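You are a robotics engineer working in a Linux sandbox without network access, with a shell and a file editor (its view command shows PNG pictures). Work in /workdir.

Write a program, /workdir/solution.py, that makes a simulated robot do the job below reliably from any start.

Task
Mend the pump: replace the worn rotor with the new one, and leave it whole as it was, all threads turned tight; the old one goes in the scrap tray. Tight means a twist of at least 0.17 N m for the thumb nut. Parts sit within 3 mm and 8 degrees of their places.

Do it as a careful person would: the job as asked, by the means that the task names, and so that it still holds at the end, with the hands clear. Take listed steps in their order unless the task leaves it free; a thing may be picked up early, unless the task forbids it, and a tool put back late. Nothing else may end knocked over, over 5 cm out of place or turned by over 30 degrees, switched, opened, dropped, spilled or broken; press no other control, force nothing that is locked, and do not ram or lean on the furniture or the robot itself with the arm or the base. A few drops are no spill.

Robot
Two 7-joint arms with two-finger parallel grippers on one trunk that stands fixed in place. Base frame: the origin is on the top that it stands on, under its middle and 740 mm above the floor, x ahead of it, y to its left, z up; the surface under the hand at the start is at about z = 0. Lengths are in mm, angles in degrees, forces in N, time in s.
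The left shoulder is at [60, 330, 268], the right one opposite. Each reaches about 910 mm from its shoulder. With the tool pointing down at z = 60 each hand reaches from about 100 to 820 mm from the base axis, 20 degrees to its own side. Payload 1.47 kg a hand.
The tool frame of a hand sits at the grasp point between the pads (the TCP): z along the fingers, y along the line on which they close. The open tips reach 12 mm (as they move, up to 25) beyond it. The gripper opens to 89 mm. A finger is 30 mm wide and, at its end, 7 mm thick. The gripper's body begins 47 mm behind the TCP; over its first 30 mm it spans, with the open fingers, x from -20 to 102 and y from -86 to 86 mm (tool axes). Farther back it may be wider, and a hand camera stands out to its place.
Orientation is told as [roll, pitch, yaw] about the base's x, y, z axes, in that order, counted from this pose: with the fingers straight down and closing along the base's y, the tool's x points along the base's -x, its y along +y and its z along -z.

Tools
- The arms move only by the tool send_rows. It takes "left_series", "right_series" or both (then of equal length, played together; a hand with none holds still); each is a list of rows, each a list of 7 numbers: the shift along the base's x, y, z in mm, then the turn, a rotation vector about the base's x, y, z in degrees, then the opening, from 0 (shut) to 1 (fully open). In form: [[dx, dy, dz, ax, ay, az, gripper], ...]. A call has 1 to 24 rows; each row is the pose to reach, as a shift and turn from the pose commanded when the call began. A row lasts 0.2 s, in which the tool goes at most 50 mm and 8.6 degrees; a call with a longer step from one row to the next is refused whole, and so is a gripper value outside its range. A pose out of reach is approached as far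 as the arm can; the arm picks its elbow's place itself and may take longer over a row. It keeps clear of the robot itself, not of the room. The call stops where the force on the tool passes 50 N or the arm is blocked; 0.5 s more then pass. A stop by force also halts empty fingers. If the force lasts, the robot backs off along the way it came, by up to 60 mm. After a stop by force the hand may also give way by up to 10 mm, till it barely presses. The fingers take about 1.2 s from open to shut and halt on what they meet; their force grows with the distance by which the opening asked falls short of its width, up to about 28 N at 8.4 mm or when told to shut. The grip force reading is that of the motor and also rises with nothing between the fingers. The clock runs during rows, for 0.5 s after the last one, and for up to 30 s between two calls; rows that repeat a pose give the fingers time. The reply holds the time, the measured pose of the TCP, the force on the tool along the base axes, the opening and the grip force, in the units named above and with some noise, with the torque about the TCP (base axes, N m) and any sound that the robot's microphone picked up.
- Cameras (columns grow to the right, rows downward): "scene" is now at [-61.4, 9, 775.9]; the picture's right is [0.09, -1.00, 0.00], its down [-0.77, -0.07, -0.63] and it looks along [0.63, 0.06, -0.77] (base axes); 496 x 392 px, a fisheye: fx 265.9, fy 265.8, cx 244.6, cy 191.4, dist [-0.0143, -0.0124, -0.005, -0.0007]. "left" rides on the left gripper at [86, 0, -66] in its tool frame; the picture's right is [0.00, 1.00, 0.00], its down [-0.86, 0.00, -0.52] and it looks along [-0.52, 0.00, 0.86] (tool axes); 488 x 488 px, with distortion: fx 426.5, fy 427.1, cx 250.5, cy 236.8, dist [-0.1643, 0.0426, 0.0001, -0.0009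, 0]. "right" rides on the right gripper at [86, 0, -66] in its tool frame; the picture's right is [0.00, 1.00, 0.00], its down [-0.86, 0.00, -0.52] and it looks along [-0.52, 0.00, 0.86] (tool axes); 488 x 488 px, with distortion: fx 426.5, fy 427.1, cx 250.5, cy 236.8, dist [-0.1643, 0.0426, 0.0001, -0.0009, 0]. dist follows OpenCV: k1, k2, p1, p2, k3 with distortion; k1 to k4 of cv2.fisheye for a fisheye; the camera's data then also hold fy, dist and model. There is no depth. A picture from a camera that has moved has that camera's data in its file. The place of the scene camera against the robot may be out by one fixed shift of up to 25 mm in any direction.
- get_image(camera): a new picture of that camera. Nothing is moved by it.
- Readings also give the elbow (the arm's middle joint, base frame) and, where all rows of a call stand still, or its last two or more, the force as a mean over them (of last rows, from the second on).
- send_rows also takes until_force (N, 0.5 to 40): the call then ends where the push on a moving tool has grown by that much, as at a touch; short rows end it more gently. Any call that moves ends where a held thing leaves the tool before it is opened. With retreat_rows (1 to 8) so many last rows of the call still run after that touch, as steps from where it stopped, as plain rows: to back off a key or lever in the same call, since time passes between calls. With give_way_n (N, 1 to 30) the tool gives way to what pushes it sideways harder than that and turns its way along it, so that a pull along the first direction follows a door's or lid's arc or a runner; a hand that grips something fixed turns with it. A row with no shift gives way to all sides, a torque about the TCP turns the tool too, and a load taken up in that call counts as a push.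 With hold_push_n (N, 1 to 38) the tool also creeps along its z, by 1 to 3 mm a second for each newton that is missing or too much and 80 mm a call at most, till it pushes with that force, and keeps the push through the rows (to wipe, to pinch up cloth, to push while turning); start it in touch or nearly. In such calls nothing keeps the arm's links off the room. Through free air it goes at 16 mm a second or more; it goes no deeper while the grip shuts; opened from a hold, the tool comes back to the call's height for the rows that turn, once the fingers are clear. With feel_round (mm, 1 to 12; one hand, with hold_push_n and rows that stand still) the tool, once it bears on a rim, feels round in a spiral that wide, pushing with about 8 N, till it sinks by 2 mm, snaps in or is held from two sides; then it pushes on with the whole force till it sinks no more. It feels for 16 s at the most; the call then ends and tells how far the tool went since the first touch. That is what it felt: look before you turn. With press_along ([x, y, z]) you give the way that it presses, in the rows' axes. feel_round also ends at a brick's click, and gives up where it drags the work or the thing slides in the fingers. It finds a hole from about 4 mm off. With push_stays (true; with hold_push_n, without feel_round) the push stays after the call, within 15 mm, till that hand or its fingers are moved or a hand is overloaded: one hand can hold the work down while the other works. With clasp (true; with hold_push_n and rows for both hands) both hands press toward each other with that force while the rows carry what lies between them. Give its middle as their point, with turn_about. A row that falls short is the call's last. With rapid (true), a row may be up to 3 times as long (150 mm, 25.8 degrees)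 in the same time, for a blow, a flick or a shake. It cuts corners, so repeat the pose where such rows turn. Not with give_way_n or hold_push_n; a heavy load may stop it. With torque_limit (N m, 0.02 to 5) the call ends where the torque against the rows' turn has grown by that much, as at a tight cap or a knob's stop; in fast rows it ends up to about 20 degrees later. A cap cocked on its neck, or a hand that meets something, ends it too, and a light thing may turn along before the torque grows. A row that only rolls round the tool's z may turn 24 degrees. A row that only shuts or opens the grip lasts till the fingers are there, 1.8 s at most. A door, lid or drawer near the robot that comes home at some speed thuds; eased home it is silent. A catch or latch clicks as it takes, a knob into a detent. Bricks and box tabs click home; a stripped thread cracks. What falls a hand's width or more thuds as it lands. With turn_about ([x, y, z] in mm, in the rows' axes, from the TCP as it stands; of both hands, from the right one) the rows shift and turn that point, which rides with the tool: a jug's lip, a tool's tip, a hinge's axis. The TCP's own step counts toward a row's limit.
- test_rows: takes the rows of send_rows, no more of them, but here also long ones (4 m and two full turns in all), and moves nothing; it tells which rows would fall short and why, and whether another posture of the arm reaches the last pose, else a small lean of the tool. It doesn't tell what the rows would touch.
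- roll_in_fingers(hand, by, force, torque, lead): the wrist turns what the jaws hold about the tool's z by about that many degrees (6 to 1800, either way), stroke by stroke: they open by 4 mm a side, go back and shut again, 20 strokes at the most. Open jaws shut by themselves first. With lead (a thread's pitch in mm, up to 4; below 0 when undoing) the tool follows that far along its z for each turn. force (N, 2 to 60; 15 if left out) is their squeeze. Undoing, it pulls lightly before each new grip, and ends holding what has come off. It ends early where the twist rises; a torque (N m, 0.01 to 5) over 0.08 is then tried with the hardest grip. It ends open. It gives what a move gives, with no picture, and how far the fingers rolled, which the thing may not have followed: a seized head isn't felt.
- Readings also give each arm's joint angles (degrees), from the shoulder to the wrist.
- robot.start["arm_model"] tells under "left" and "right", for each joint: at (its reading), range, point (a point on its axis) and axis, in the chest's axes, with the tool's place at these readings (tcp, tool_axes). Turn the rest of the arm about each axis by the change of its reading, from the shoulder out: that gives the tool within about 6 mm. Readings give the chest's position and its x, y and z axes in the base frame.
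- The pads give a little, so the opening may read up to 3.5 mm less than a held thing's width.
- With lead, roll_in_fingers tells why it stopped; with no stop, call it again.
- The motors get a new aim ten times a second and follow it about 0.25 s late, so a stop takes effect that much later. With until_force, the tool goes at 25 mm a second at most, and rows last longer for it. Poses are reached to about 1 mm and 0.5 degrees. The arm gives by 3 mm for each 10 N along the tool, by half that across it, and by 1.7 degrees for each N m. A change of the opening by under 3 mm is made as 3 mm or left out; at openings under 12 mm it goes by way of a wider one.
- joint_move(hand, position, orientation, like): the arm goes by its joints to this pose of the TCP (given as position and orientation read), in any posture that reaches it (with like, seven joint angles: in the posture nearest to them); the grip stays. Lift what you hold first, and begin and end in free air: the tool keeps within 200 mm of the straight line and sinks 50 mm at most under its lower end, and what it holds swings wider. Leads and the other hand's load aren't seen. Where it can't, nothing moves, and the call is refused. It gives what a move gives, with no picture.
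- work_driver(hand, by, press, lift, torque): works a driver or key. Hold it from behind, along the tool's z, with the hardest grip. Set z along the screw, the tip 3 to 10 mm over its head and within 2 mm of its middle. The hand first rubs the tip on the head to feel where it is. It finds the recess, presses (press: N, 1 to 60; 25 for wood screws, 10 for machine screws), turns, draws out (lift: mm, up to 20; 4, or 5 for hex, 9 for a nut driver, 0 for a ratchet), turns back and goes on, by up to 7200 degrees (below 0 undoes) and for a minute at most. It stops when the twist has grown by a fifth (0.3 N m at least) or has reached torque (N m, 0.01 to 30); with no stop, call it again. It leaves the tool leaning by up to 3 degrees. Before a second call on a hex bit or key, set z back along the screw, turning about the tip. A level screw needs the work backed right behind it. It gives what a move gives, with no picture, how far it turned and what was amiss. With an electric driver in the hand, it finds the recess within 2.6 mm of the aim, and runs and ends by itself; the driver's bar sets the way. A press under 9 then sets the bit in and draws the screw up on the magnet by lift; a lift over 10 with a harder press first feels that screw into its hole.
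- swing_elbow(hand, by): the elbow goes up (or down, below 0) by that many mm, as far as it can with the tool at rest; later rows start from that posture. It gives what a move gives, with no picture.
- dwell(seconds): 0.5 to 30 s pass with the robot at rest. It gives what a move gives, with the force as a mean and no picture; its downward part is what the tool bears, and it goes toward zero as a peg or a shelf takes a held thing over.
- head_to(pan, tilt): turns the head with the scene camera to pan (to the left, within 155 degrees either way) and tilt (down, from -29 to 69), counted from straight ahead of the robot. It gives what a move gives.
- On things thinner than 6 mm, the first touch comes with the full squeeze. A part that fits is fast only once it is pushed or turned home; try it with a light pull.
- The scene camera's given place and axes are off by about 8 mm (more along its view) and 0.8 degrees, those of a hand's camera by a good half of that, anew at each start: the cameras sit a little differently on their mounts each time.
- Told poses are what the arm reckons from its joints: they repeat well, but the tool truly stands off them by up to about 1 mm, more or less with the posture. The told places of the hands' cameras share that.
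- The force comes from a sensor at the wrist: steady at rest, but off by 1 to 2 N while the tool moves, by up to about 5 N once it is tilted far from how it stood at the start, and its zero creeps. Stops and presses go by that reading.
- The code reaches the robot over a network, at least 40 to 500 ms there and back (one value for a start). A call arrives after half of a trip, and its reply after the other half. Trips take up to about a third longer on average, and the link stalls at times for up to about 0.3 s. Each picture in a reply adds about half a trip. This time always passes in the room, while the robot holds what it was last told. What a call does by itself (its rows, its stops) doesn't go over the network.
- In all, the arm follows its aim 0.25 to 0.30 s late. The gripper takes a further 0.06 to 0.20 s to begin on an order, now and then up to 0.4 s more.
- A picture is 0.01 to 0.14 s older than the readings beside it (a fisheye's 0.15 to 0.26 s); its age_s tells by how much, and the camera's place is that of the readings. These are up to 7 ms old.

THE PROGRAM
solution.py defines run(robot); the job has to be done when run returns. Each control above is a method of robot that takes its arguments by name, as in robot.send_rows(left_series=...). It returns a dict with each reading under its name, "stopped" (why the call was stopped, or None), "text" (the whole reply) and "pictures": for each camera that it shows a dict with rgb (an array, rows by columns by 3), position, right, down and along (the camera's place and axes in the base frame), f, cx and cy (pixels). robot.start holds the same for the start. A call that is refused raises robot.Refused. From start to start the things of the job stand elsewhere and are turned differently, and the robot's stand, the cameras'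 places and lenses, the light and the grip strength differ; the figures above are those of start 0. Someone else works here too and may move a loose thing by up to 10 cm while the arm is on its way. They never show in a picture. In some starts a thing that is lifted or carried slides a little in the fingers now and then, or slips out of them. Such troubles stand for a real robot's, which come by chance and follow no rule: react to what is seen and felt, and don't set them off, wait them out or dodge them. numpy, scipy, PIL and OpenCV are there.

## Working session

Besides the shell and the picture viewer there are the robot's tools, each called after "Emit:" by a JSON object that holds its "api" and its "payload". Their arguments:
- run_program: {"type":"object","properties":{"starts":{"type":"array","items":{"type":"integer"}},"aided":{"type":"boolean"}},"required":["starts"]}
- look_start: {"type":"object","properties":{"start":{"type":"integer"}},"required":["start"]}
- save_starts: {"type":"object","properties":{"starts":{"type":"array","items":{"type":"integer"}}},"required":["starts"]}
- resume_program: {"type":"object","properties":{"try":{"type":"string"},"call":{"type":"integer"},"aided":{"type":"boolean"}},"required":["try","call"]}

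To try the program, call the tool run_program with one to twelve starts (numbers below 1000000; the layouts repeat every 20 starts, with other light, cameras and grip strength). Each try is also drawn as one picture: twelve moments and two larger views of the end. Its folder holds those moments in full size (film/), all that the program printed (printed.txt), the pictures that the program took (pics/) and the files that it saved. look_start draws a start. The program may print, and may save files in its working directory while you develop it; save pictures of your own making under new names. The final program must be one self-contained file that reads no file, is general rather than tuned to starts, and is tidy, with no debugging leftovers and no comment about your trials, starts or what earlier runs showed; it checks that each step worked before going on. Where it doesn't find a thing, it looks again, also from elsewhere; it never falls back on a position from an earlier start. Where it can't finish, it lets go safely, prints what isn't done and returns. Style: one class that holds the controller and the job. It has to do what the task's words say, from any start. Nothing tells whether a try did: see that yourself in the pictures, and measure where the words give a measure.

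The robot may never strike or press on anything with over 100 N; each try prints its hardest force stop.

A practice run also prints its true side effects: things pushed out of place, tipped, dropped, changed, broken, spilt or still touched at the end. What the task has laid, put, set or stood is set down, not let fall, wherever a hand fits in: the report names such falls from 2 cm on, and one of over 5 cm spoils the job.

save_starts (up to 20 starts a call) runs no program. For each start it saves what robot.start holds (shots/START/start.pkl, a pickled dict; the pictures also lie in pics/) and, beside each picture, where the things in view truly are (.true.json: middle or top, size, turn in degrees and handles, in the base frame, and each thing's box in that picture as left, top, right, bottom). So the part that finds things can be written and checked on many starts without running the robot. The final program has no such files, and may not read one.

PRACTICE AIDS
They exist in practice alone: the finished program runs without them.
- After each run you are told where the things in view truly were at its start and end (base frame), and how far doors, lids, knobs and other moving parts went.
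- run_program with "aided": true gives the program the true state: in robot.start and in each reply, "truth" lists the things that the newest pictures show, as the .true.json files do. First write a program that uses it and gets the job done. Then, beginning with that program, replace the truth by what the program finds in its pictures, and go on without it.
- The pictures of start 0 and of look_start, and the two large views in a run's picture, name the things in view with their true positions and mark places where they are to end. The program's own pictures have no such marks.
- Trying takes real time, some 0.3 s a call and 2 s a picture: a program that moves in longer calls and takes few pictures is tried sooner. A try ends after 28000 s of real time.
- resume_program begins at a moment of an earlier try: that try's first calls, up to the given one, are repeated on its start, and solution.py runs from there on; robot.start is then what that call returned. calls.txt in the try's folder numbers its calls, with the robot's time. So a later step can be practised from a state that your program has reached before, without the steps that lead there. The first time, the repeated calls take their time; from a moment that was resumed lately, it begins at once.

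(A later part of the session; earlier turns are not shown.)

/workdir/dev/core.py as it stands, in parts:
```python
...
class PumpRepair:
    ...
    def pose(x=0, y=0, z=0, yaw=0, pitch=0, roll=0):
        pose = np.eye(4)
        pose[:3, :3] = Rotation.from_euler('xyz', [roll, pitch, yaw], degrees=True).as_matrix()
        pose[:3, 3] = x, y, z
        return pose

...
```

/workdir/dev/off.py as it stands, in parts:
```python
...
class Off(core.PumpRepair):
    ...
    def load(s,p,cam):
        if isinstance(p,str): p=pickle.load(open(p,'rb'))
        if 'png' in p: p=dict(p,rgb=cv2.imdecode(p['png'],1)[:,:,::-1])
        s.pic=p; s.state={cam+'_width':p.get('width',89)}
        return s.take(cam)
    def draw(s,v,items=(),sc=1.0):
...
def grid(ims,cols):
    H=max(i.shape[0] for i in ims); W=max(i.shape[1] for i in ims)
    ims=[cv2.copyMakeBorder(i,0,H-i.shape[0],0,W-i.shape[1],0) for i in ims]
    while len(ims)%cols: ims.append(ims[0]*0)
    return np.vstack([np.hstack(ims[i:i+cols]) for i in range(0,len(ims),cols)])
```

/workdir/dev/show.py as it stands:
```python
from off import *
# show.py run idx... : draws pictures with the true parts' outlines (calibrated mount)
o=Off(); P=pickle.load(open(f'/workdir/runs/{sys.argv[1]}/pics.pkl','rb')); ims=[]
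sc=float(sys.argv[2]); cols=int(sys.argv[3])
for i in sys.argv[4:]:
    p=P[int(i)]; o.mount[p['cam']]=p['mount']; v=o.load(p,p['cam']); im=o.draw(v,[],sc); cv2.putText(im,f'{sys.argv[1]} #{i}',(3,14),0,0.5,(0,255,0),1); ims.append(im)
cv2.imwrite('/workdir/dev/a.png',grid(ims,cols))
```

```bash
cd /workdir; sed -n 258,565p dev/core.py
```

```text
        return outline

    def search(self, view, shape, poses, radius, step):
        """Of these poses, each shifted all over a level square, the one that fits best."""
        shifts = np.mgrid[-radius:radius + 0.1:step, -radius:radius + 0.1:step, 0:1].reshape(3, -1).T
        moved = shifts @ view['eye'][:3, :3].T
        best, best_score = poses[0], -np.inf
        for pose in poses:
            seen_as = view['eye'] @ pose
            gap = max(2.0, 0.7 * step * view['f'] / max(seen_as[2, 3], 50))
            score = np.zeros(len(shifts))
            for points, _, normals, channel, sign in self.outline(view, seen_as, shape):
                pixels = self.project(view, self.apply(seen_as, points) + moved[:, None])
                inside, outside = (self.sample(view[channel], pixels + way * gap * normals)
                                   for way in (-1, 1))
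                score += np.clip(sign * (inside - outside), -0.2, 0.2).sum(1)
            if score.max() > best_score:
                best, best_score = self.pose(*shifts[score.argmax()]) @ pose, score.max()
        return best

    def edges(self, view, pixels, normals, channel, sign, reach):
        """The picture's edges next to an outline, and a weight for each."""
        steps = np.arange(-reach - 1.5, reach + 1.6, 0.5)
        across = pixels[:, None] + steps[:, None] * normals[:, None]
        tangent = (normals[:, ::-1] * [-1, 1])[:, None]
        profile = sum(self.sample(view[channel], across + way * tangent) for way in (-1, 0, 1)) / 3
        slope = np.maximum(sign * (profile[:, :-4] - profile[:, 4:]), 0)
        before, here, after = slope[:, :-2], slope[:, 1:-1], slope[:, 2:]
        peaks = here * ((here >= before) & (here >= after))
        steps = steps[3:-3]
        best = np.arange(len(pixels)), (peaks * np.exp(-0.5 * (steps / reach) ** 2)).argmax(1)
        bend = np.minimum(before[best] - 2 * here[best] + after[best], -1e-6)
        offset = steps[best[1]] + np.clip(0.25 * (before[best] - after[best]) / bend, -0.5, 0.5)
        return pixels + offset[:, None] * normals, np.clip((peaks[best] - 0.03) / 0.1, 0, 1)

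    def fit(self, views, shape, poses, spread, start=None, reaches=(8, 5, 3, 3, 2)):
        """Fits a shape to the edges in some views.

        poses(values) gives its pose in each camera's frame; spread tells how far each value
        may stray from zero. Returns the values and the share of the outline that is borne out.
        """
        prior = 1 / np.square(spread)
        values = np.zeros(len(spread)) if start is None else np.array(start, float)
        for reach in reaches:
            pieces = [(index, points, normals,
                       *self.edges(views[index], pixels, normals, channel, sign, reach))
                      for index, pose in enumerate(poses(values))
                      for points, pixels, normals, channel, sign
                      in self.outline(views[index], pose, shape)]
            if not pieces:
                return values, 0

            def misses(trial):
                placed = poses(trial)
                return np.concatenate([
                    ((self.project(views[i], self.apply(placed[i], points)) - edges) * normals).sum(1)
                    for i, points, normals, edges, _ in pieces])

            strength = np.concatenate([piece[-1] for piece in pieces])
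            miss = misses(values)
            slopes = np.array([(misses(values + nudge) - miss) / 0.01
                               for nudge in 0.01 * np.eye(len(values))])
            change = np.zeros(len(values))
            for _ in range(8):
                weights = strength / (1 + ((miss + change @ slopes) / max(0.5, reach / 4)) ** 2) ** 2
                change = -np.linalg.solve((slopes * weights) @ slopes.T + np.diag(prior),
                                          slopes @ (weights * miss) + prior * values)
            values = values + change
        return values, np.mean((abs(miss + change @ slopes) < 1.2) & (strength > 0.3))

    def match(self, view, kind, guess, radius=9, step=1.5, period=0):
        """The pose of an upright thing near a guess, and how well the picture bears it out."""
        shape = self.shape(kind)
        turns = np.arange(-period / 2, period / 2, 4) if period else [0]
        pose = self.search(view, shape, [guess @ self.pose(yaw=turn) for turn in turns], radius, step)
        values, quality = self.fit(
            [view], shape, lambda v: [view['eye'] @ pose @ self.pose(v[0], v[1], 0, v[2])],
            (10, 10, 10 if period else 0.01))
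        pose = pose @ self.pose(values[0], values[1], 0, values[2])
        shown = self.sample(view['free'], self.project(
            view, self.apply(view['eye'] @ pose, next(iter(shape.values()))[0]))[None]).mean()
        return pose, quality * min(1, shown / 0.7)

    # ------------------------------------------------------------------ motion

    def call(self, control, **arguments):
        self.calls += 1
        if self.calls == CALL_BUDGET:
            raise TimeoutError('too many attempts')
        reply = getattr(self.robot, control)(**arguments)
        if 'left_position' in reply:
            self.state = reply
        return reply

    def reading(self, name):
        return self.state[f'{self.hand}_{name}']

    def measured(self, hand):
        roll, pitch, yaw = self.state[hand + '_orientation']
        return self.pose(*self.state[hand + '_position'], yaw, pitch, roll)

    def resync(self, hand, near_yaw):
        """Takes the measured pose as the commanded one."""
        pose = self.sent[hand] = self.measured(hand)
        pitch = np.degrees(np.arctan2(-pose[2, 0], pose[2, 2]))
        self.aim[hand] = np.array([*pose[:3, 3], self.wrap(self.yaw_of(pose), near_yaw),
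                                   pitch if abs(pitch) > 1.5 else 0])

    def row(self, aim):
        hand = self.hand
        turn = self.pose(*aim)[:3, :3] @ self.sent[hand][:3, :3].T
        turn = Rotation.from_matrix(turn).as_rotvec(degrees=True)
        swing = aim[3] - self.aim[hand][3]
        if abs(swing) > 90 and swing * turn[2] < 0:
            turn *= 1 - 360 / norm(turn)
        return [*map(float, aim[:3] - self.sent[hand][:3, 3]), *map(float, turn), self.grip[hand]]

    def move(self, xy=None, z=None, yaw=None, pitch=None, grip=None, step=35, turn=8, **limit):
        """Sets the fingers, then moves in a straight line. False if that was stopped."""
        hand = self.hand
        start, goal = self.aim[hand], self.aim[hand].copy()
        for index, value in ((slice(0, 2), xy), (2, z), (3, yaw), (4, pitch)):
            if value is not None:
                goal[index] = value
        way = goal - start
        count = int(np.ceil(max(norm(way[:3]) / step, norm(way[3:]) / turn) - 1e-6))
        path = list(np.linspace(start, goal, count + 1)[0 if turn > 8 else 1:])
        rows = []
        if grip not in (None, self.grip[hand]):
            self.grip[hand] = grip
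            rows.append([0, 0, 0, 0, 0, 0, grip])
        while rows or path:
            leg, path = [self.aim[hand], *path[:23]], path[23:]
            rows += [self.row(aim) for aim in leg[1:]]
            stopped = self.call('send_rows', **{hand + '_series': rows}, **limit)['stopped']
            rows, reached = [], self.measured(hand)[:3, 3]
            if stopped and 'until_force' in limit and "row's line" in stopped:
                self.aim[hand] = start + way * ((reached - start[:3]) @ way[:3]) / (way[:3] @ way[:3])
                self.sent[hand] = self.pose(*self.aim[hand])
            elif stopped or norm(reached - leg[-1][:3]) > 5:
                self.resync(hand, (leg[0][3] + leg[-1][3]) / 2)
                stopped = True
            elif len(leg) > 1:
                self.aim[hand], self.sent[hand] = leg[-1], self.pose(*leg[-1])
            self.check_hold()
            if stopped:
                return False
        return True

    def go(self, *goal, **options):
        """A move through free air, which has to arrive."""
        if not self.move(*goal, **options):
            raise RuntimeError(f'the {self.hand} hand did not get through: {self.state["stopped"]}')

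    def roll(self, yaw, **options):
        return self.move(yaw=yaw, turn=24, **options)

    def travel(self, xy, yaw, z=CRUISE, grip=None):
        """Goes to a place by way of the height at which all on the bench is cleared."""
        hand, top = self.hand, max(z, CRUISE)
        far = norm(self.aim[hand][:2] - xy) > 12 or abs(self.aim[hand][3] - yaw) > 12
        if far and self.aim[hand][2] < CRUISE - 1:
            self.go(z=top)
        self.go(xy, top if far else z, yaw, 0, grip)
        self.go(z=z)
        drift = self.measured(hand)[:3, 3] - self.sent[hand][:3, 3]
        self.sent[hand][:3, 3] += drift * (0.2 if norm(drift) < 1.5 else 1)

    def park(self, hand):
        """Takes a hand out to its side, in a posture that leaves the wrist free to turn."""
        self.hand = hand
        place = np.array([290, SIDE[hand] * 440, 320])
        yaw = self.bearing(place[:2]) + SIDE[hand] * 45
        if self.aim[hand][2] < 200:
            self.move(z=200)
        self.move(place[:2], place[2], grip=1.0)
        try:
            self.call('joint_move', hand=hand, position=place.tolist(), orientation=[0, 0, float(yaw)],
                      like=[-25, -35, 0, 125, 0, 90, -135])
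            self.aim[hand] = np.array([*place, yaw, 0])
            self.sent[hand] = self.pose(*self.aim[hand])
        except self.robot.Refused:
            self.move(yaw=yaw)
        if norm(self.measured(hand)[:3, 3] - place) > 3:
            self.resync(hand, yaw)
        self.hand = None

    def use(self, hand):
        if self.hand not in (None, hand):
            self.park(self.hand)
        self.hand = hand

    # ---------------------------------------------------------------- planning

    def bearing(self, xy):
        """The direction from the working arm's shoulder to a place."""
        return np.degrees(np.arctan2(xy[1] - SIDE[self.hand] * SHOULDER[1], xy[0] - SHOULDER[0]))

    @staticmethod
    def spare_reach(hand, xy):
        distance = norm(xy - np.multiply(SHOULDER, [1, SIDE[hand]]), axis=-1)
        return np.minimum(distance - REACH[0], REACH[1] - distance)

    def hand_for(self, *places):
        """The hand that reaches all these places; the right one where both do."""
        return max(SIDE, key=lambda hand: min(0, *(self.spare_reach(hand, xy) for xy in places)))

    def obstacles(self, *ignored):
        """Points (x, y, height) on top of all that the gripper has to keep off."""
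        pump = self.pump['right']
        blocks = [(self.pose(5), (45, 45), 700), (pump, (60, 100), 5), (pump, (50, 76), 56),
                  (pump, (46, 67), COVER_Z), (pump, (13, 65), 99 if 'cover' in self.fitted else 92)]
        blocks += [(self.pose(SHOULDER[0], side * SHOULDER[1]), (60, 60), 350) for side in (-1, 1)]
        blocks += [(pose, PARTS[name]['half'], pose[2, 3] + PARTS[name]['height'])
                   for name, pose in self.where.items() if name not in (*self.fitted, *ignored)]
        points = [self.tall]
        for pose, half, height in blocks:
            x, y = np.meshgrid(*(np.linspace(-h, h, int(h / 4) + 1) for h in half))
            top = self.apply(pose, np.c_[x.ravel(), y.ravel(), 0 * x.ravel()])
            top[:, 2] = height
            points.append(top)
        return np.vstack(points)

    def clearance(self, pose, points):
        x, y, z = self.apply(inv(pose), points).T
        return min(norm(np.maximum([np.maximum(near - x, x - far), abs(y) - half, under - z], 0),
                        axis=0).min() for near, far, half, under in GRIPPER)

    def stance(self, xy, z, points, square=0, period=0, strict=False):
        """The hand's yaw that leaves it most room at a place, and that room.

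        Yaws that differ from square by whole periods are preferred or, if strict, required.
        """
        side, bearing = SIDE[self.hand], self.bearing(xy)
        points = points[norm(points[:, :2] - xy, axis=1) < 170]
        options = []
        for turn in np.arange(0, 360, period if strict and period else 15):
            swing = side * (square + turn - bearing) % 360
            if 20 <= swing <= 340:
                yaw = bearing + side * swing
                room = self.clearance(self.pose(*xy, z, yaw), points) if len(points) else 99
                askew = bool(period and turn % period)
                options.append((min(room, 22) - 0.03 * abs(swing - 55) - 9 * askew, yaw, room))
        return max(options)[1:]

    def free_spot(self, name):
        """A clear place for a part near the pump, in the scene camera's sight, and a yaw."""
        part, pump = PARTS[name], self.pump[self.hand]
        points = self.obstacles(name)
        spots = np.mgrid[130:560:12, -450:450:12].reshape(2, -1).T
        gap = cKDTree(points[:, :2]).query(spots)[0]
        spots = spots[(gap > max(50, norm(part['half']) + 18)) & (self.spare_reach(self.hand, spots) > 15)]
        cost = norm(spots - pump[:2, 3], axis=1) + np.maximum(spots[:, 0] - pump[0, 3], 0)
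        square = self.aim[self.hand][3]
        for spot in spots[np.argsort(cost)][:300]:
            yaw, room = self.stance(spot, part['grip'], points, square, part['period'])
            if room > 20:
                return spot, yaw
        raise RuntimeError(f'there is no free place for the {name}')

    # ----------------------------------------------------------------- looking

    def survey(self):
        """A picture of the whole bench, with both hands out of the way."""
        if self.hand:
            self.park(self.hand)
        view = self.take('scene')
        if 'right' in self.pump:
            view['eye'] = view['eye'] @ self.pump['scene'] @ inv(self.pump['right'])
        return view

    def find_pump(self):
        for pan, tilt in ((0, 62), (20, 50), (-20, 50)):
            self.call('head_to', pan=pan, tilt=tilt)
            view = self.survey()
            found = [self.match(view, 'pump', self.pose(*place), 21, 3, 180)
                     for place in self.patches(view, 'pump', *BENCH)]
            pose, quality = max(found, key=lambda item: item[1], default=(None, 0))
            if quality > 0.52:
                self.pump['scene'] = self.pose(*pose[:2, 3], 0, self.wrap(self.yaw_of(pose), 0, 180))
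                return view
        raise RuntimeError('the pump is not in sight')

    def calibrate(self, hand):
        """Views the pump from all round, to find it and how the camera sits on the hand."""
        self.use(hand)
        guess = self.pump.get('right', self.pump['scene'])
        self.travel(guess[:2, 3], self.bearing(guess[:2, 3]) + SIDE[hand] * 55, 235, 1.0)
        views = [self.take(hand)]
        guess, quality = self.match(views[0], 'pump', guess, 57, 3, 12)
        if quality < 0.3:
            raise RuntimeError(f'the {hand} camera does not find the pump')
        shape, values = self.shape('pump'), np.zeros(9)

        def placed(v):
            return guess @ self.pose(v[6], v[7], 0, v[8])

        def poses(v):
            return [inv(view['told'] @ self.pose(*v[:6])) @ placed(v) for view in views]

        for y, swing, z in ((-45, 55, 150), (0, 145, 160), (45, 235, 150), (0, 315, 160)):
            xy = self.apply(placed(values), np.array([0, y, 0]))[:2]
            self.travel(xy, self.bearing(xy) + SIDE[hand] * swing, z)
            views.append(self.take(hand))
            values, quality = self.fit(views, shape, poses, (8, 8, 8, 1, 1, 1, 10, 10, 3), values,
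                                       (28, 20, 14, 8, 5, 3, 2))
        if quality < 0.55:
            raise RuntimeError(f'the views of the {hand} camera do not agree')
```

```bash
cd /workdir; ls runs; ls runs/008_start5; cat runs/008_start5/printed.txt; cat runs/008_start18/printed.txt
```

```text
002_start1
003_start0
004_start0
005_start0
006_start11
006_start15
006_start18
006_start5
007_start0
007_start16
007_start3
007_start8
008_start0
008_start11
008_start18
008_start5
calls.txt
film
film.png
log.txt
pics
pics.pkl
printed.txt
solution.py
  16   29.2 CAL left mount [-3.1 0.4 0.6 0.0 0.4 0.5] pump [310.0 -50.4 0.0 0.1 0.0 0.0] q 0.91
  29   54.0 CAL right mount [4.3 -2.8 3.2 -0.1 -0.2 -0.1] pump [310.3 -49.9 0.0 -0.1 0.0 0.0] q 0.92
 125  300.3 HOLD new rotor [-0.3 0.0 -45.3 -179.9 -0.1 -0.3] -> [-0.4 0.4 -45.3 179.3 -0.1 -0.3] q 0.83 world [136.9 -43.5 -0.0 10.7 0.0 -0.0]
 129  308.2 HOLD new rotor [-0.4 0.4 -45.3 179.3 -0.1 -0.3] -> [0.4 -0.4 -44.4 -179.7 1.7 -0.3] q 0.91 world [310.9 -50.7 84.5 -178.9 1.6 -0.3]
 139  325.7 HOLD cover [-0.3 0.0 -32.8 180.0 0.1 -0.2] -> [-0.1 0.2 -32.8 -179.7 0.1 -0.2] q 0.43 world [310.4 -246.3 -0.0 1.9 -0.0 -0.0]
 143  333.7 HOLD cover [-0.1 0.2 -32.8 -179.7 0.1 -0.2] -> [0.6 0.0 -33.3 179.3 1.1 -0.2] q 0.35 world [311.3 -50.2 102.1 178.8 1.1 -0.2]
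 145  354.2   !! send_rows the right tool went since the first touch: [-0.3, -0.2, -2.0]
Could not put the cover on: the right hand did not get through: None.
 149  359.2   !! send_rows stops so far: 1, the hardest at 50 N | stopped in row 2 (right hand): the force on the tool passed its limit at 50 N (the readings are from after the stop); the commanded pose is now the measured one
Could not put the cover on: the right hand did not get through: stopped in row 2 (right hand): the force on the tool passed its limit at 50 N (the readings are from after the stop); the commanded pose is now the measured one.
 150  360.3   !! send_rows stops so far: 1, the hardest at 50 N
 151  361.5   !! send_rows stops so far: 1, the hardest at 50 N
Could not put the cover on: the right hand did not get through: None.
 152  362.6   !! send_rows stops so far: 1, the hardest at 50 N
 153  364.3   !! send_rows stops so far: 1, the hardest at 50 N
Could not put the cover on: the right hand did not get through: None.
 154  365.9   !! send_rows stops so far: 1, the hardest at 50 N
 155  367.0   !! send_rows stops so far: 1, the hardest at 50 N
 156  371.7   !! send_rows stops so far: 1, the hardest at 50 N
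 157  374.3   !! joint_move stops so far: 1, the hardest at 50 N
Not done: put the cover on, screw the right nut on, screw the left nut on
 157  374.3 END wall 404
Could not find the pump and the parts: the left camera does not find the pump.
Could not find the pump and the parts: the left camera does not find the pump.
Could not find the pump and the parts: the left camera does not find the pump.
Could not find the pump and the parts: the left camera does not find the pump.
Not done: find the pump and the parts, take the right nut off, take the left nut off, take the cover off, put the worn rotor in the tray, put the new rotor in, put the cover on, screw the right nut on, screw the left nut on
  31   61.2 END wall 49
```

```bash
cd /workdir; grep -n "PIC\|match\|HOLD" runs/008_start5/log.txt | cut -c1-260; python3 dev/show.py 008_start5 1.6 2 17 18 19 10
```

```text
9:   6   11.3 PIC 0 scene new rotor [136 -43 0] y12 t0; pump cover [310 -50 74] y-90 t0; thumb nut [310 2 79] y-90 t0; thumb nut [310 -102 79] y-90 t0; worn rotor [310 -50 56] y-90 t0; scrap tray [290 200 0] y-90 t0
10:   6   11.3    match pump [309.0 -44.2 0.0 0.2 0.0 0.0] q 0.64
11:   6   11.3    match pump [623.3 213.7 0.0 17.1 0.0 0.0] q 0.42
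12:   6   11.3    match pump [515.5 10.2 0.0 19.3 0.0 0.0] q 0.32
14:   8   16.4 PIC 1 left new rotor [136 -43 0] y12 t0; pump cover [310 -50 74] y-90 t0; thumb nut [310 2 79] y-90 t0; thumb nut [310 -102 79] y-90 t0; worn rotor [310 -50 56] y-90 t0; scrap tray [290 200 0] y-90 t0
15:   8   16.4    match pump [311.9 -49.1 0.0 0.0 0.0 0.0] q 0.85
17:  10   18.2 PIC 2 left new rotor [136 -43 0] y12 t0; pump cover [310 -50 74] y-90 t0; thumb nut [310 2 79] y-90 t0; thumb nut [310 -102 79] y-90 t0; worn rotor [310 -50 56] y-90 t0; scrap tray [290 200 0] y-90 t0
19:  12   22.4 PIC 3 left new rotor [136 -43 0] y12 t0; pump cover [310 -50 74] y-90 t0; thumb nut [310 2 79] y-90 t0; thumb nut [310 -102 79] y-90 t0; worn rotor [310 -50 56] y-90 t0; scrap tray [290 200 0] y-90 t0
21:  14   26.1 PIC 4 left new rotor [136 -43 0] y12 t0; pump cover [310 -50 74] y-90 t0; thumb nut [310 2 79] y-90 t0; thumb nut [310 -102 79] y-90 t0; worn rotor [310 -50 56] y-90 t0; scrap tray [290 200 0] y-90 t0
23:  16   29.2 PIC 5 left new rotor [136 -43 0] y12 t0; pump cover [310 -50 74] y-90 t0; thumb nut [310 2 79] y-90 t0; thumb nut [310 -102 79] y-90 t0; worn rotor [310 -50 56] y-90 t0; scrap tray [290 200 0] y-90 t0
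30:  21   42.4 PIC 6 right new rotor [136 -43 0] y12 t0; pump cover [310 -50 74] y-90 t0; thumb nut [310 2 79] y-90 t0; thumb nut [310 -102 79] y-90 t0; worn rotor [310 -50 56] y-90 t0; scrap tray [290 200 0] y-90 t0
31:  21   42.4    match pump [311.6 -53.5 0.0 -0.9 0.0 0.0] q 0.55
33:  23   44.1 PIC 7 right new rotor [136 -43 0] y12 t0; pump cover [310 -50 74] y-90 t0; thumb nut [310 2 79] y-90 t0; thumb nut [310 -102 79] y-90 t0; worn rotor [310 -50 56] y-90 t0; scrap tray [290 200 0] y-90 t0
35:  25   47.4 PIC 8 right new rotor [136 -43 0] y12 t0; pump cover [310 -50 74] y-90 t0; thumb nut [310 2 79] y-90 t0; thumb nut [310 -102 79] y-90 t0; worn rotor [310 -50 56] y-90 t0; scrap tray [290 200 0] y-90 t0
37:  27   50.7 PIC 9 right new rotor [136 -43 0] y12 t0; pump cover [310 -50 74] y-90 t0; thumb nut [310 2 79] y-90 t0; thumb nut [310 -102 79] y-90 t0; worn rotor [310 -50 56] y-90 t0; scrap tray [290 200 0] y-90 t0
39:  29   54.0 PIC 10 right new rotor [136 -43 0] y12 t0; pump cover [310 -50 74] y-90 t0; thumb nut [310 2 79] y-90 t0; thumb nut [310 -102 79] y-90 t0; worn rotor [310 -50 56] y-90 t0; scrap tray [290 200 0] y-90 t0
124: 102  263.9 PIC 11 right new rotor [136 -43 0] y12 t0; pump cover [310 -246 0] y90 t0; thumb nut [178 30 0] y37 t0; thumb nut [190 -102 0] y127 t0; worn rotor [310 -50 56] y-90 t0; scrap tray [290 200 0] y-90 t0
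125: 102  263.9    match tray [291.5 198.7 0.0 -0.1 0.0 0.0] q 0.59
127: 104  265.3 PIC 12 right new rotor [136 -43 0] y12 t0; pump cover [310 -246 0] y90 t0; thumb nut [178 30 0] y37 t0; thumb nut [190 -102 0] y127 t0; worn rotor [310 -50 56] y-90 t0; scrap tray [290 200 0] y-90 t0
128: 104  265.3    match tray [291.5 198.5 0.0 -0.1 0.0 0.0] q 0.55
137: 112  278.4 PIC 13 right new rotor [136 -43 0] y12 t0; pump cover [310 -246 0] y90 t0; thumb nut [178 30 0] y37 t0; thumb nut [190 -102 0] y127 t0; worn rotor [291 198 105] y-75 t0; scrap tray [290 200 0] y-90 t0
138: 112  278.4    match tray [291.5 198.5 0.0 -0.2 0.0 0.0] q 0.47
151: 121  295.1 PIC 14 right new rotor [136 -43 0] y12 t0; pump cover [310 -246 0] y90 t0; thumb nut [178 30 0] y37 t0; thumb nut [190 -102 0] y127 t0; worn rotor [291 198 4] y-75 t0; scrap tray [290 200 0] y-90 t0
152: 121  295.1    match rotor [136.7 -43.0 0.0 11.5 0.0 0.0] q 0.90
157: 125  300.3 PIC 15 right new rotor [136 -43 0] y12 t0; pump cover [310 -246 0] y90 t0; thumb nut [178 30 0] y37 t0; thumb nut [190 -102 0] y127 t0; worn rotor [291 198 4] y-75 t0; scrap tray [290 200 0] y-90 t0
158: 125  300.3 HOLD new rotor [-0.3 0.0 -45.3 -179.9 -0.1 -0.3] -> [-0.4 0.4 -45.3 179.3 -0.1 -0.3] q 0.83 world [136.9 -43.5 -0.0 10.7 0.0 -0.0]
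163: 129  308.2 PIC 16 right new rotor [311 -51 84] y-179 t0; pump cover [310 -246 0] y90 t0; thumb nut [178 30 0] y37 t0; thumb nut [190 -102 0] y127 t0; worn rotor [291 198 4] y-75 t0; scrap tray [290 200 0] y-90 t0
164: 129  308.2 HOLD new rotor [-0.4 0.4 -45.3 179.3 -0.1 -0.3] -> [0.4 -0.4 -44.4 -179.7 1.7 -0.3] q 0.91 world [310.9 -50.7 84.5 -178.9 1.6 -0.3]
173: 135  320.3 PIC 17 right new rotor [310 -50 56] y-179 t0; pump cover [310 -246 0] y90 t0; thumb nut [178 30 0] y37 t0; thumb nut [190 -102 0] y127 t0; worn rotor [291 198 4] y-75 t0; scrap tray [290 200 0] y-90 t0
174: 135  320.3    match cover [310.6 -246.3 0.0 1.6 0.0 0.0] q 0.52
175: 135  320.3    match cover [296.0 -154.4 0.0 13.3 0.0 0.0] q 0.07
180: 139  325.7 PIC 18 right new rotor [310 -50 56] y-179 t0; pump cover [311 -246 0] y90 t0; thumb nut [178 30 0] y37 t0; thumb nut [190 -102 0] y127 t0; worn rotor [291 198 4] y-75 t0; scrap tray [290 200 0] y-90 t0
181: 139  325.7 HOLD cover [-0.3 0.0 -32.8 180.0 0.1 -0.2] -> [-0.1 0.2 -32.8 -179.7 0.1 -0.2] q 0.43 world [310.4 -246.3 -0.0 1.9 -0.0 -0.0]
186: 143  333.7 PIC 19 right new rotor [310 -50 56] y-179 t0; pump cover [310 -51 102] y-92 t0; thumb nut [178 30 0] y37 t0; thumb nut [190 -102 0] y127 t0; worn rotor [291 198 4] y-75 t0; scrap tray [290 200 0] y-90 t0
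187: 143  333.7 HOLD cover [-0.1 0.2 -32.8 -179.7 0.1 -0.2] -> [0.6 0.0 -33.3 179.3 1.1 -0.2] q 0.35 world [311.3 -50.2 102.1 178.8 1.1 -0.2]
```

View /workdir/dev/a.png

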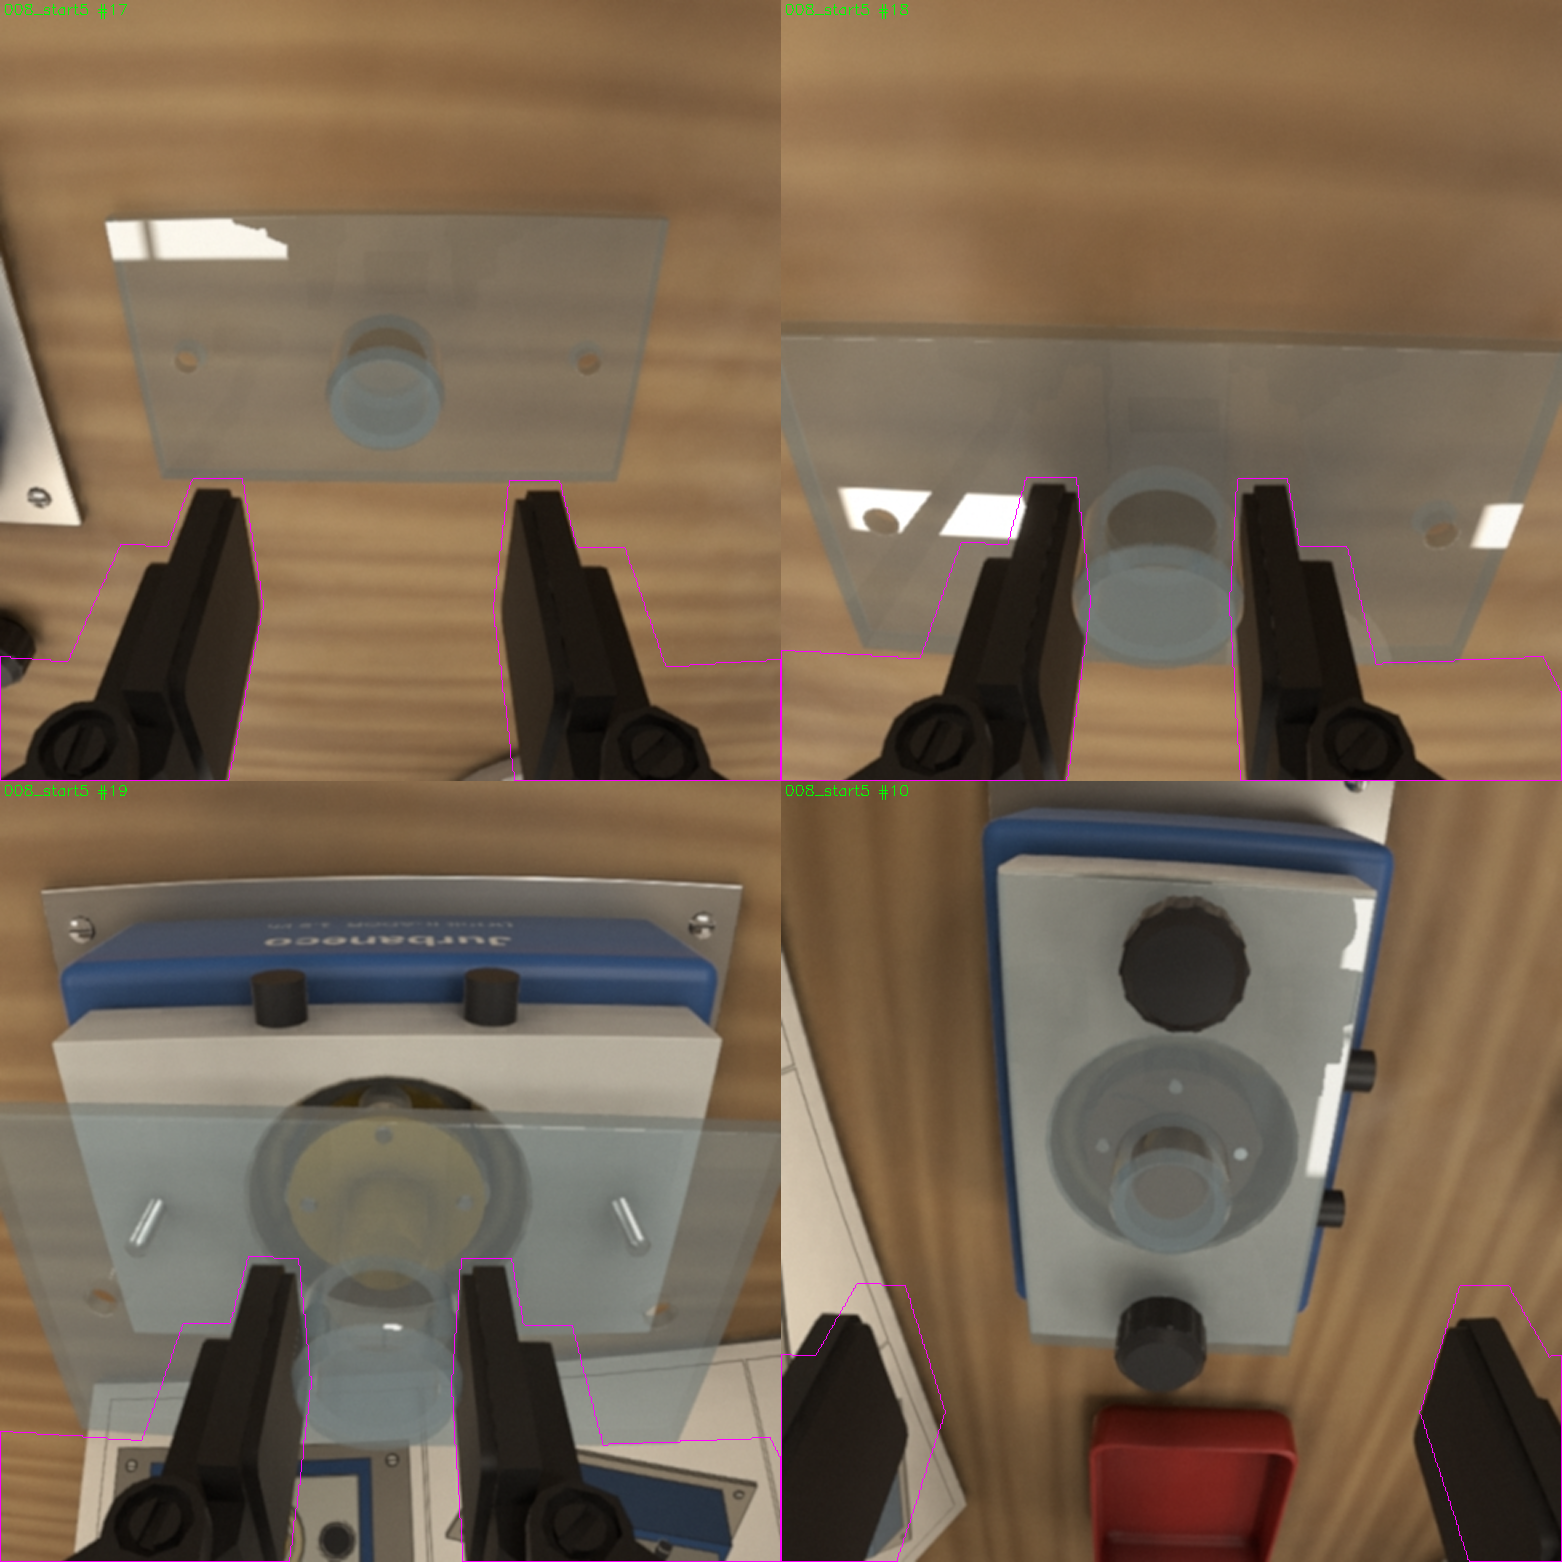

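```bash
cd /workdir/dev; cat > t3.py <<'E'
from off import *
o=Off(); P=pickle.load(open('/workdir/runs/008_start5/pics.pkl','rb'))
p=P[17]; o.mount['right']=p['mount']; v=o.load(p,'right')
print([ (t['name'],t['centre'],t['yaw']) for t in p['truth']])
ims=[o.draw(v,[('cover',o.pose(310.6,-246.3,0,1.6))],2),o.draw(v,[('cover',o.pose(310.3,-246.0,0,0))],2)]
for ch in ('blue','light'):
    a=v[ch]; a=np.clip((a-np.percentile(a,5))/(np.percentile(a,97)-np.percentile(a,5)),0,1)
    ims.append(cv2.resize(cv2.cvtColor(np.uint8(a*255),cv2.COLOR_GRAY2BGR),None,fx=2,fy=2))
cv2.imwrite('a.png',grid([i[200:680,60:900] for i in ims],2))
E
python3 t3.py
```

```text
Traceback (most recent call last):
  File "/workdir/dev/t3.py", line 4, in <module>
    print([ (t['name'],t['centre'],t['yaw']) for t in p['truth']])
                       ~^^^^^^^^^^
KeyError: 'centre'
```

View /workdir/dev/a.png

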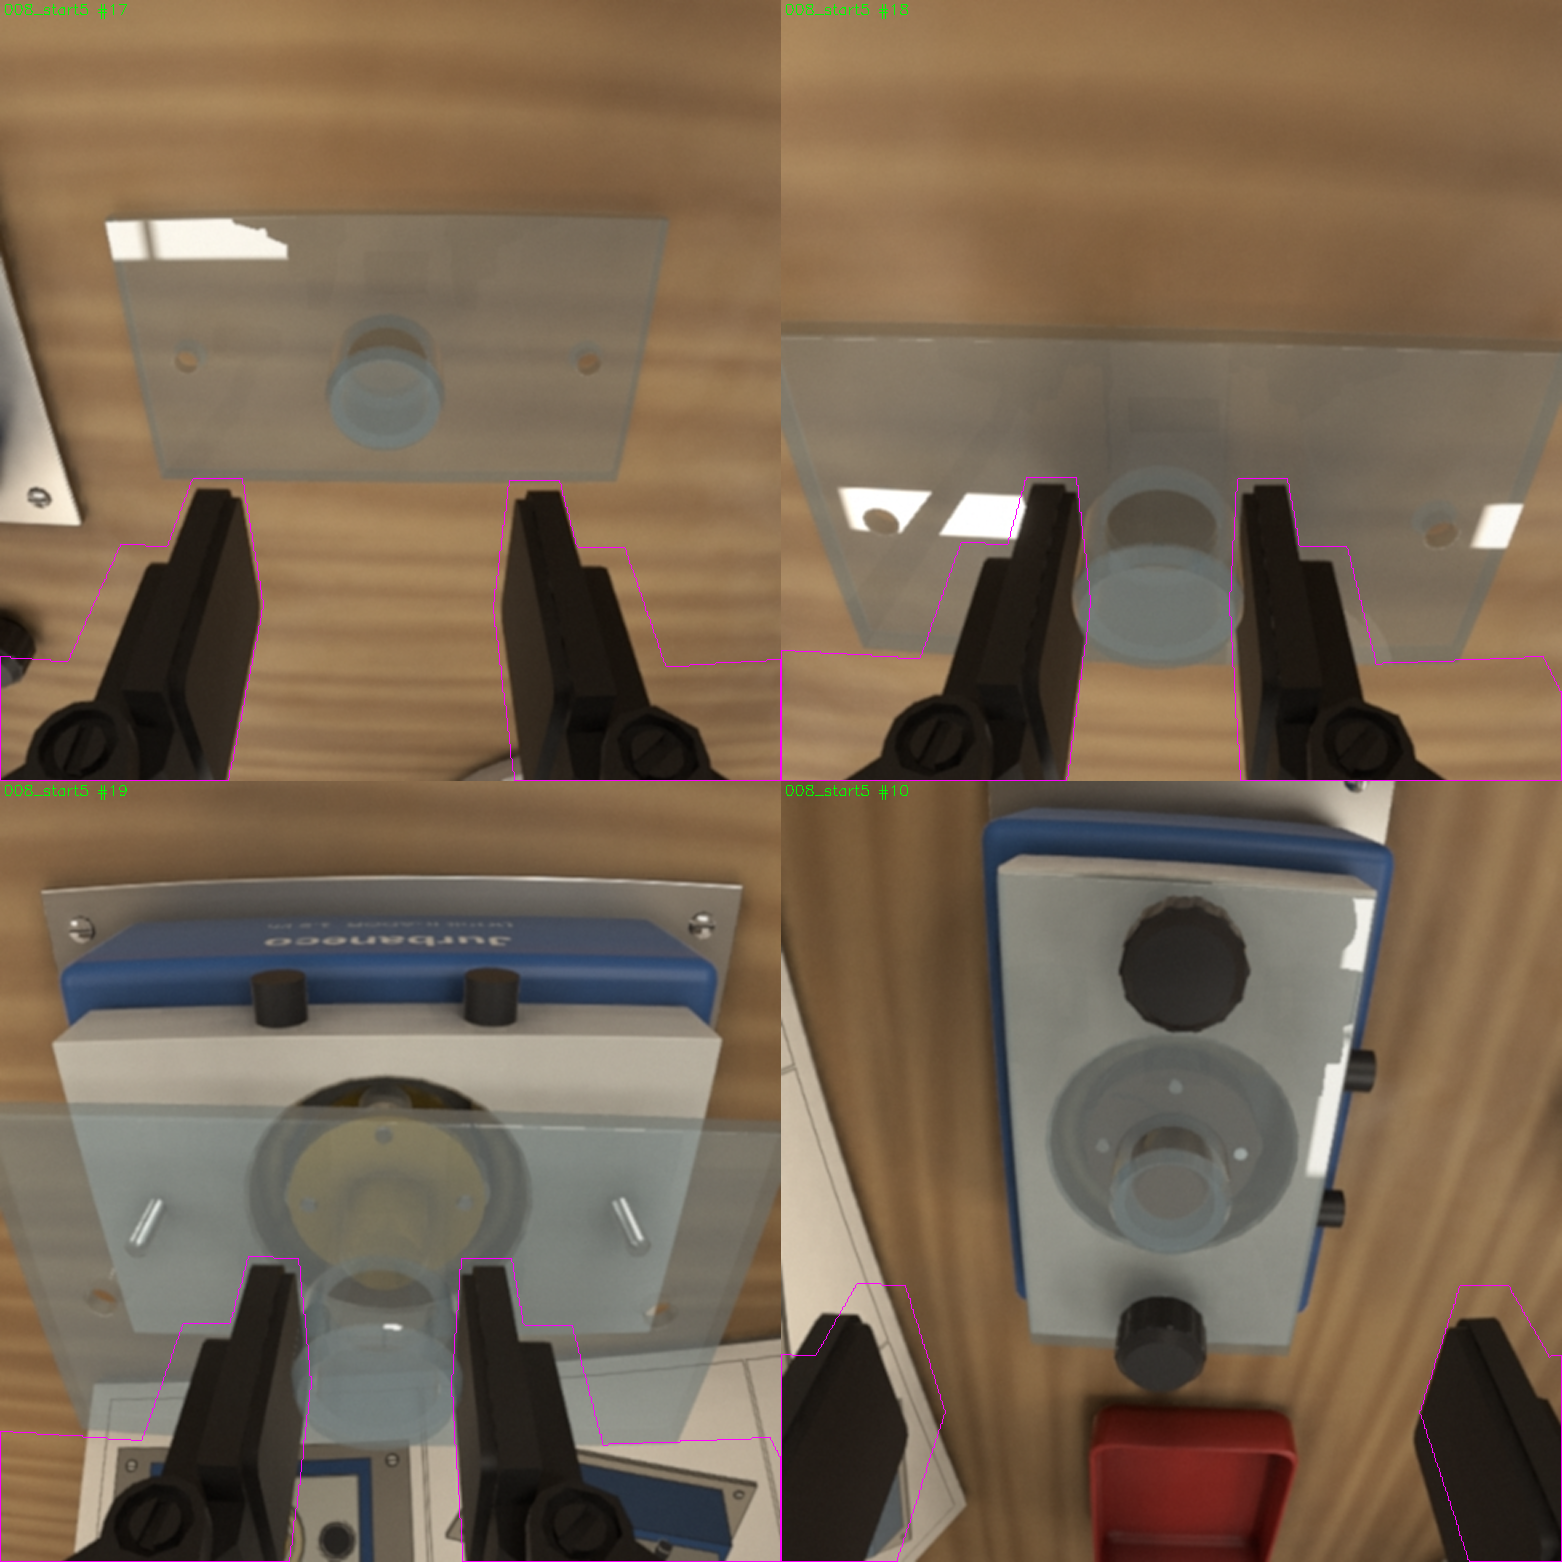

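```bash
cd /workdir/dev; sed -i "s/^print(\[ (t.*/print(p['truth'])/" t3.py; python3 t3.py
```

```text
[{'name': 'new rotor', 'centre': [310.0, -50.0, 74.0], 'size': [46.0, 46.0, 36.0], 'yaw': -179.0, 'tilt': 0, 'foot_top_z': [56.0, 92.0]}, {'name': 'pump cover', 'centre': [310.0, -246.0, 13.0], 'size': [132.0, 78.0, 25.0], 'yaw': 90.0, 'tilt': 0, 'foot_top_z': [0.0, 25.0]}, {'name': 'thumb nut', 'centre': [178.0, 30.0, 10.0], 'size': [25.0, 25.0, 19.0], 'yaw': 37.0, 'tilt': 0, 'foot_top_z': [0.0, 19.0]}, {'name': 'thumb nut', 'centre': [190.0, -102.0, 10.0], 'size': [25.0, 25.0, 19.0], 'yaw': 127.0, 'tilt': 0, 'foot_top_z': [0.0, 19.0]}, {'name': 'worn rotor', 'centre': [291.0, 198.0, 22.0], 'size': [46.0, 46.0, 36.0], 'yaw': -75.0, 'tilt': 0, 'foot_top_z': [4.0, 40.0]}, {'name': 'scrap tray', 'top': [290.0, 200.0, 4.0], 'size': [116.0, 86.0], 'yaw': -90.0}, {'name': 'leaflet', 'centre': [531.0, 35.0, 133.0], 'size': [420.0, 193.0, 265.0], 'yaw': -85.0, 'tilt': 0, 'foot_top_z': [0.0, 265.0]}, {'name': 'scrap tray', 'centre': [290.0, 200.0, 14.0], 'size': [130.0, 100.0, 28.0], 'yaw': -90.0, 'tilt': 0, 'foot_top_z': [0.0, 28.0]}]
```

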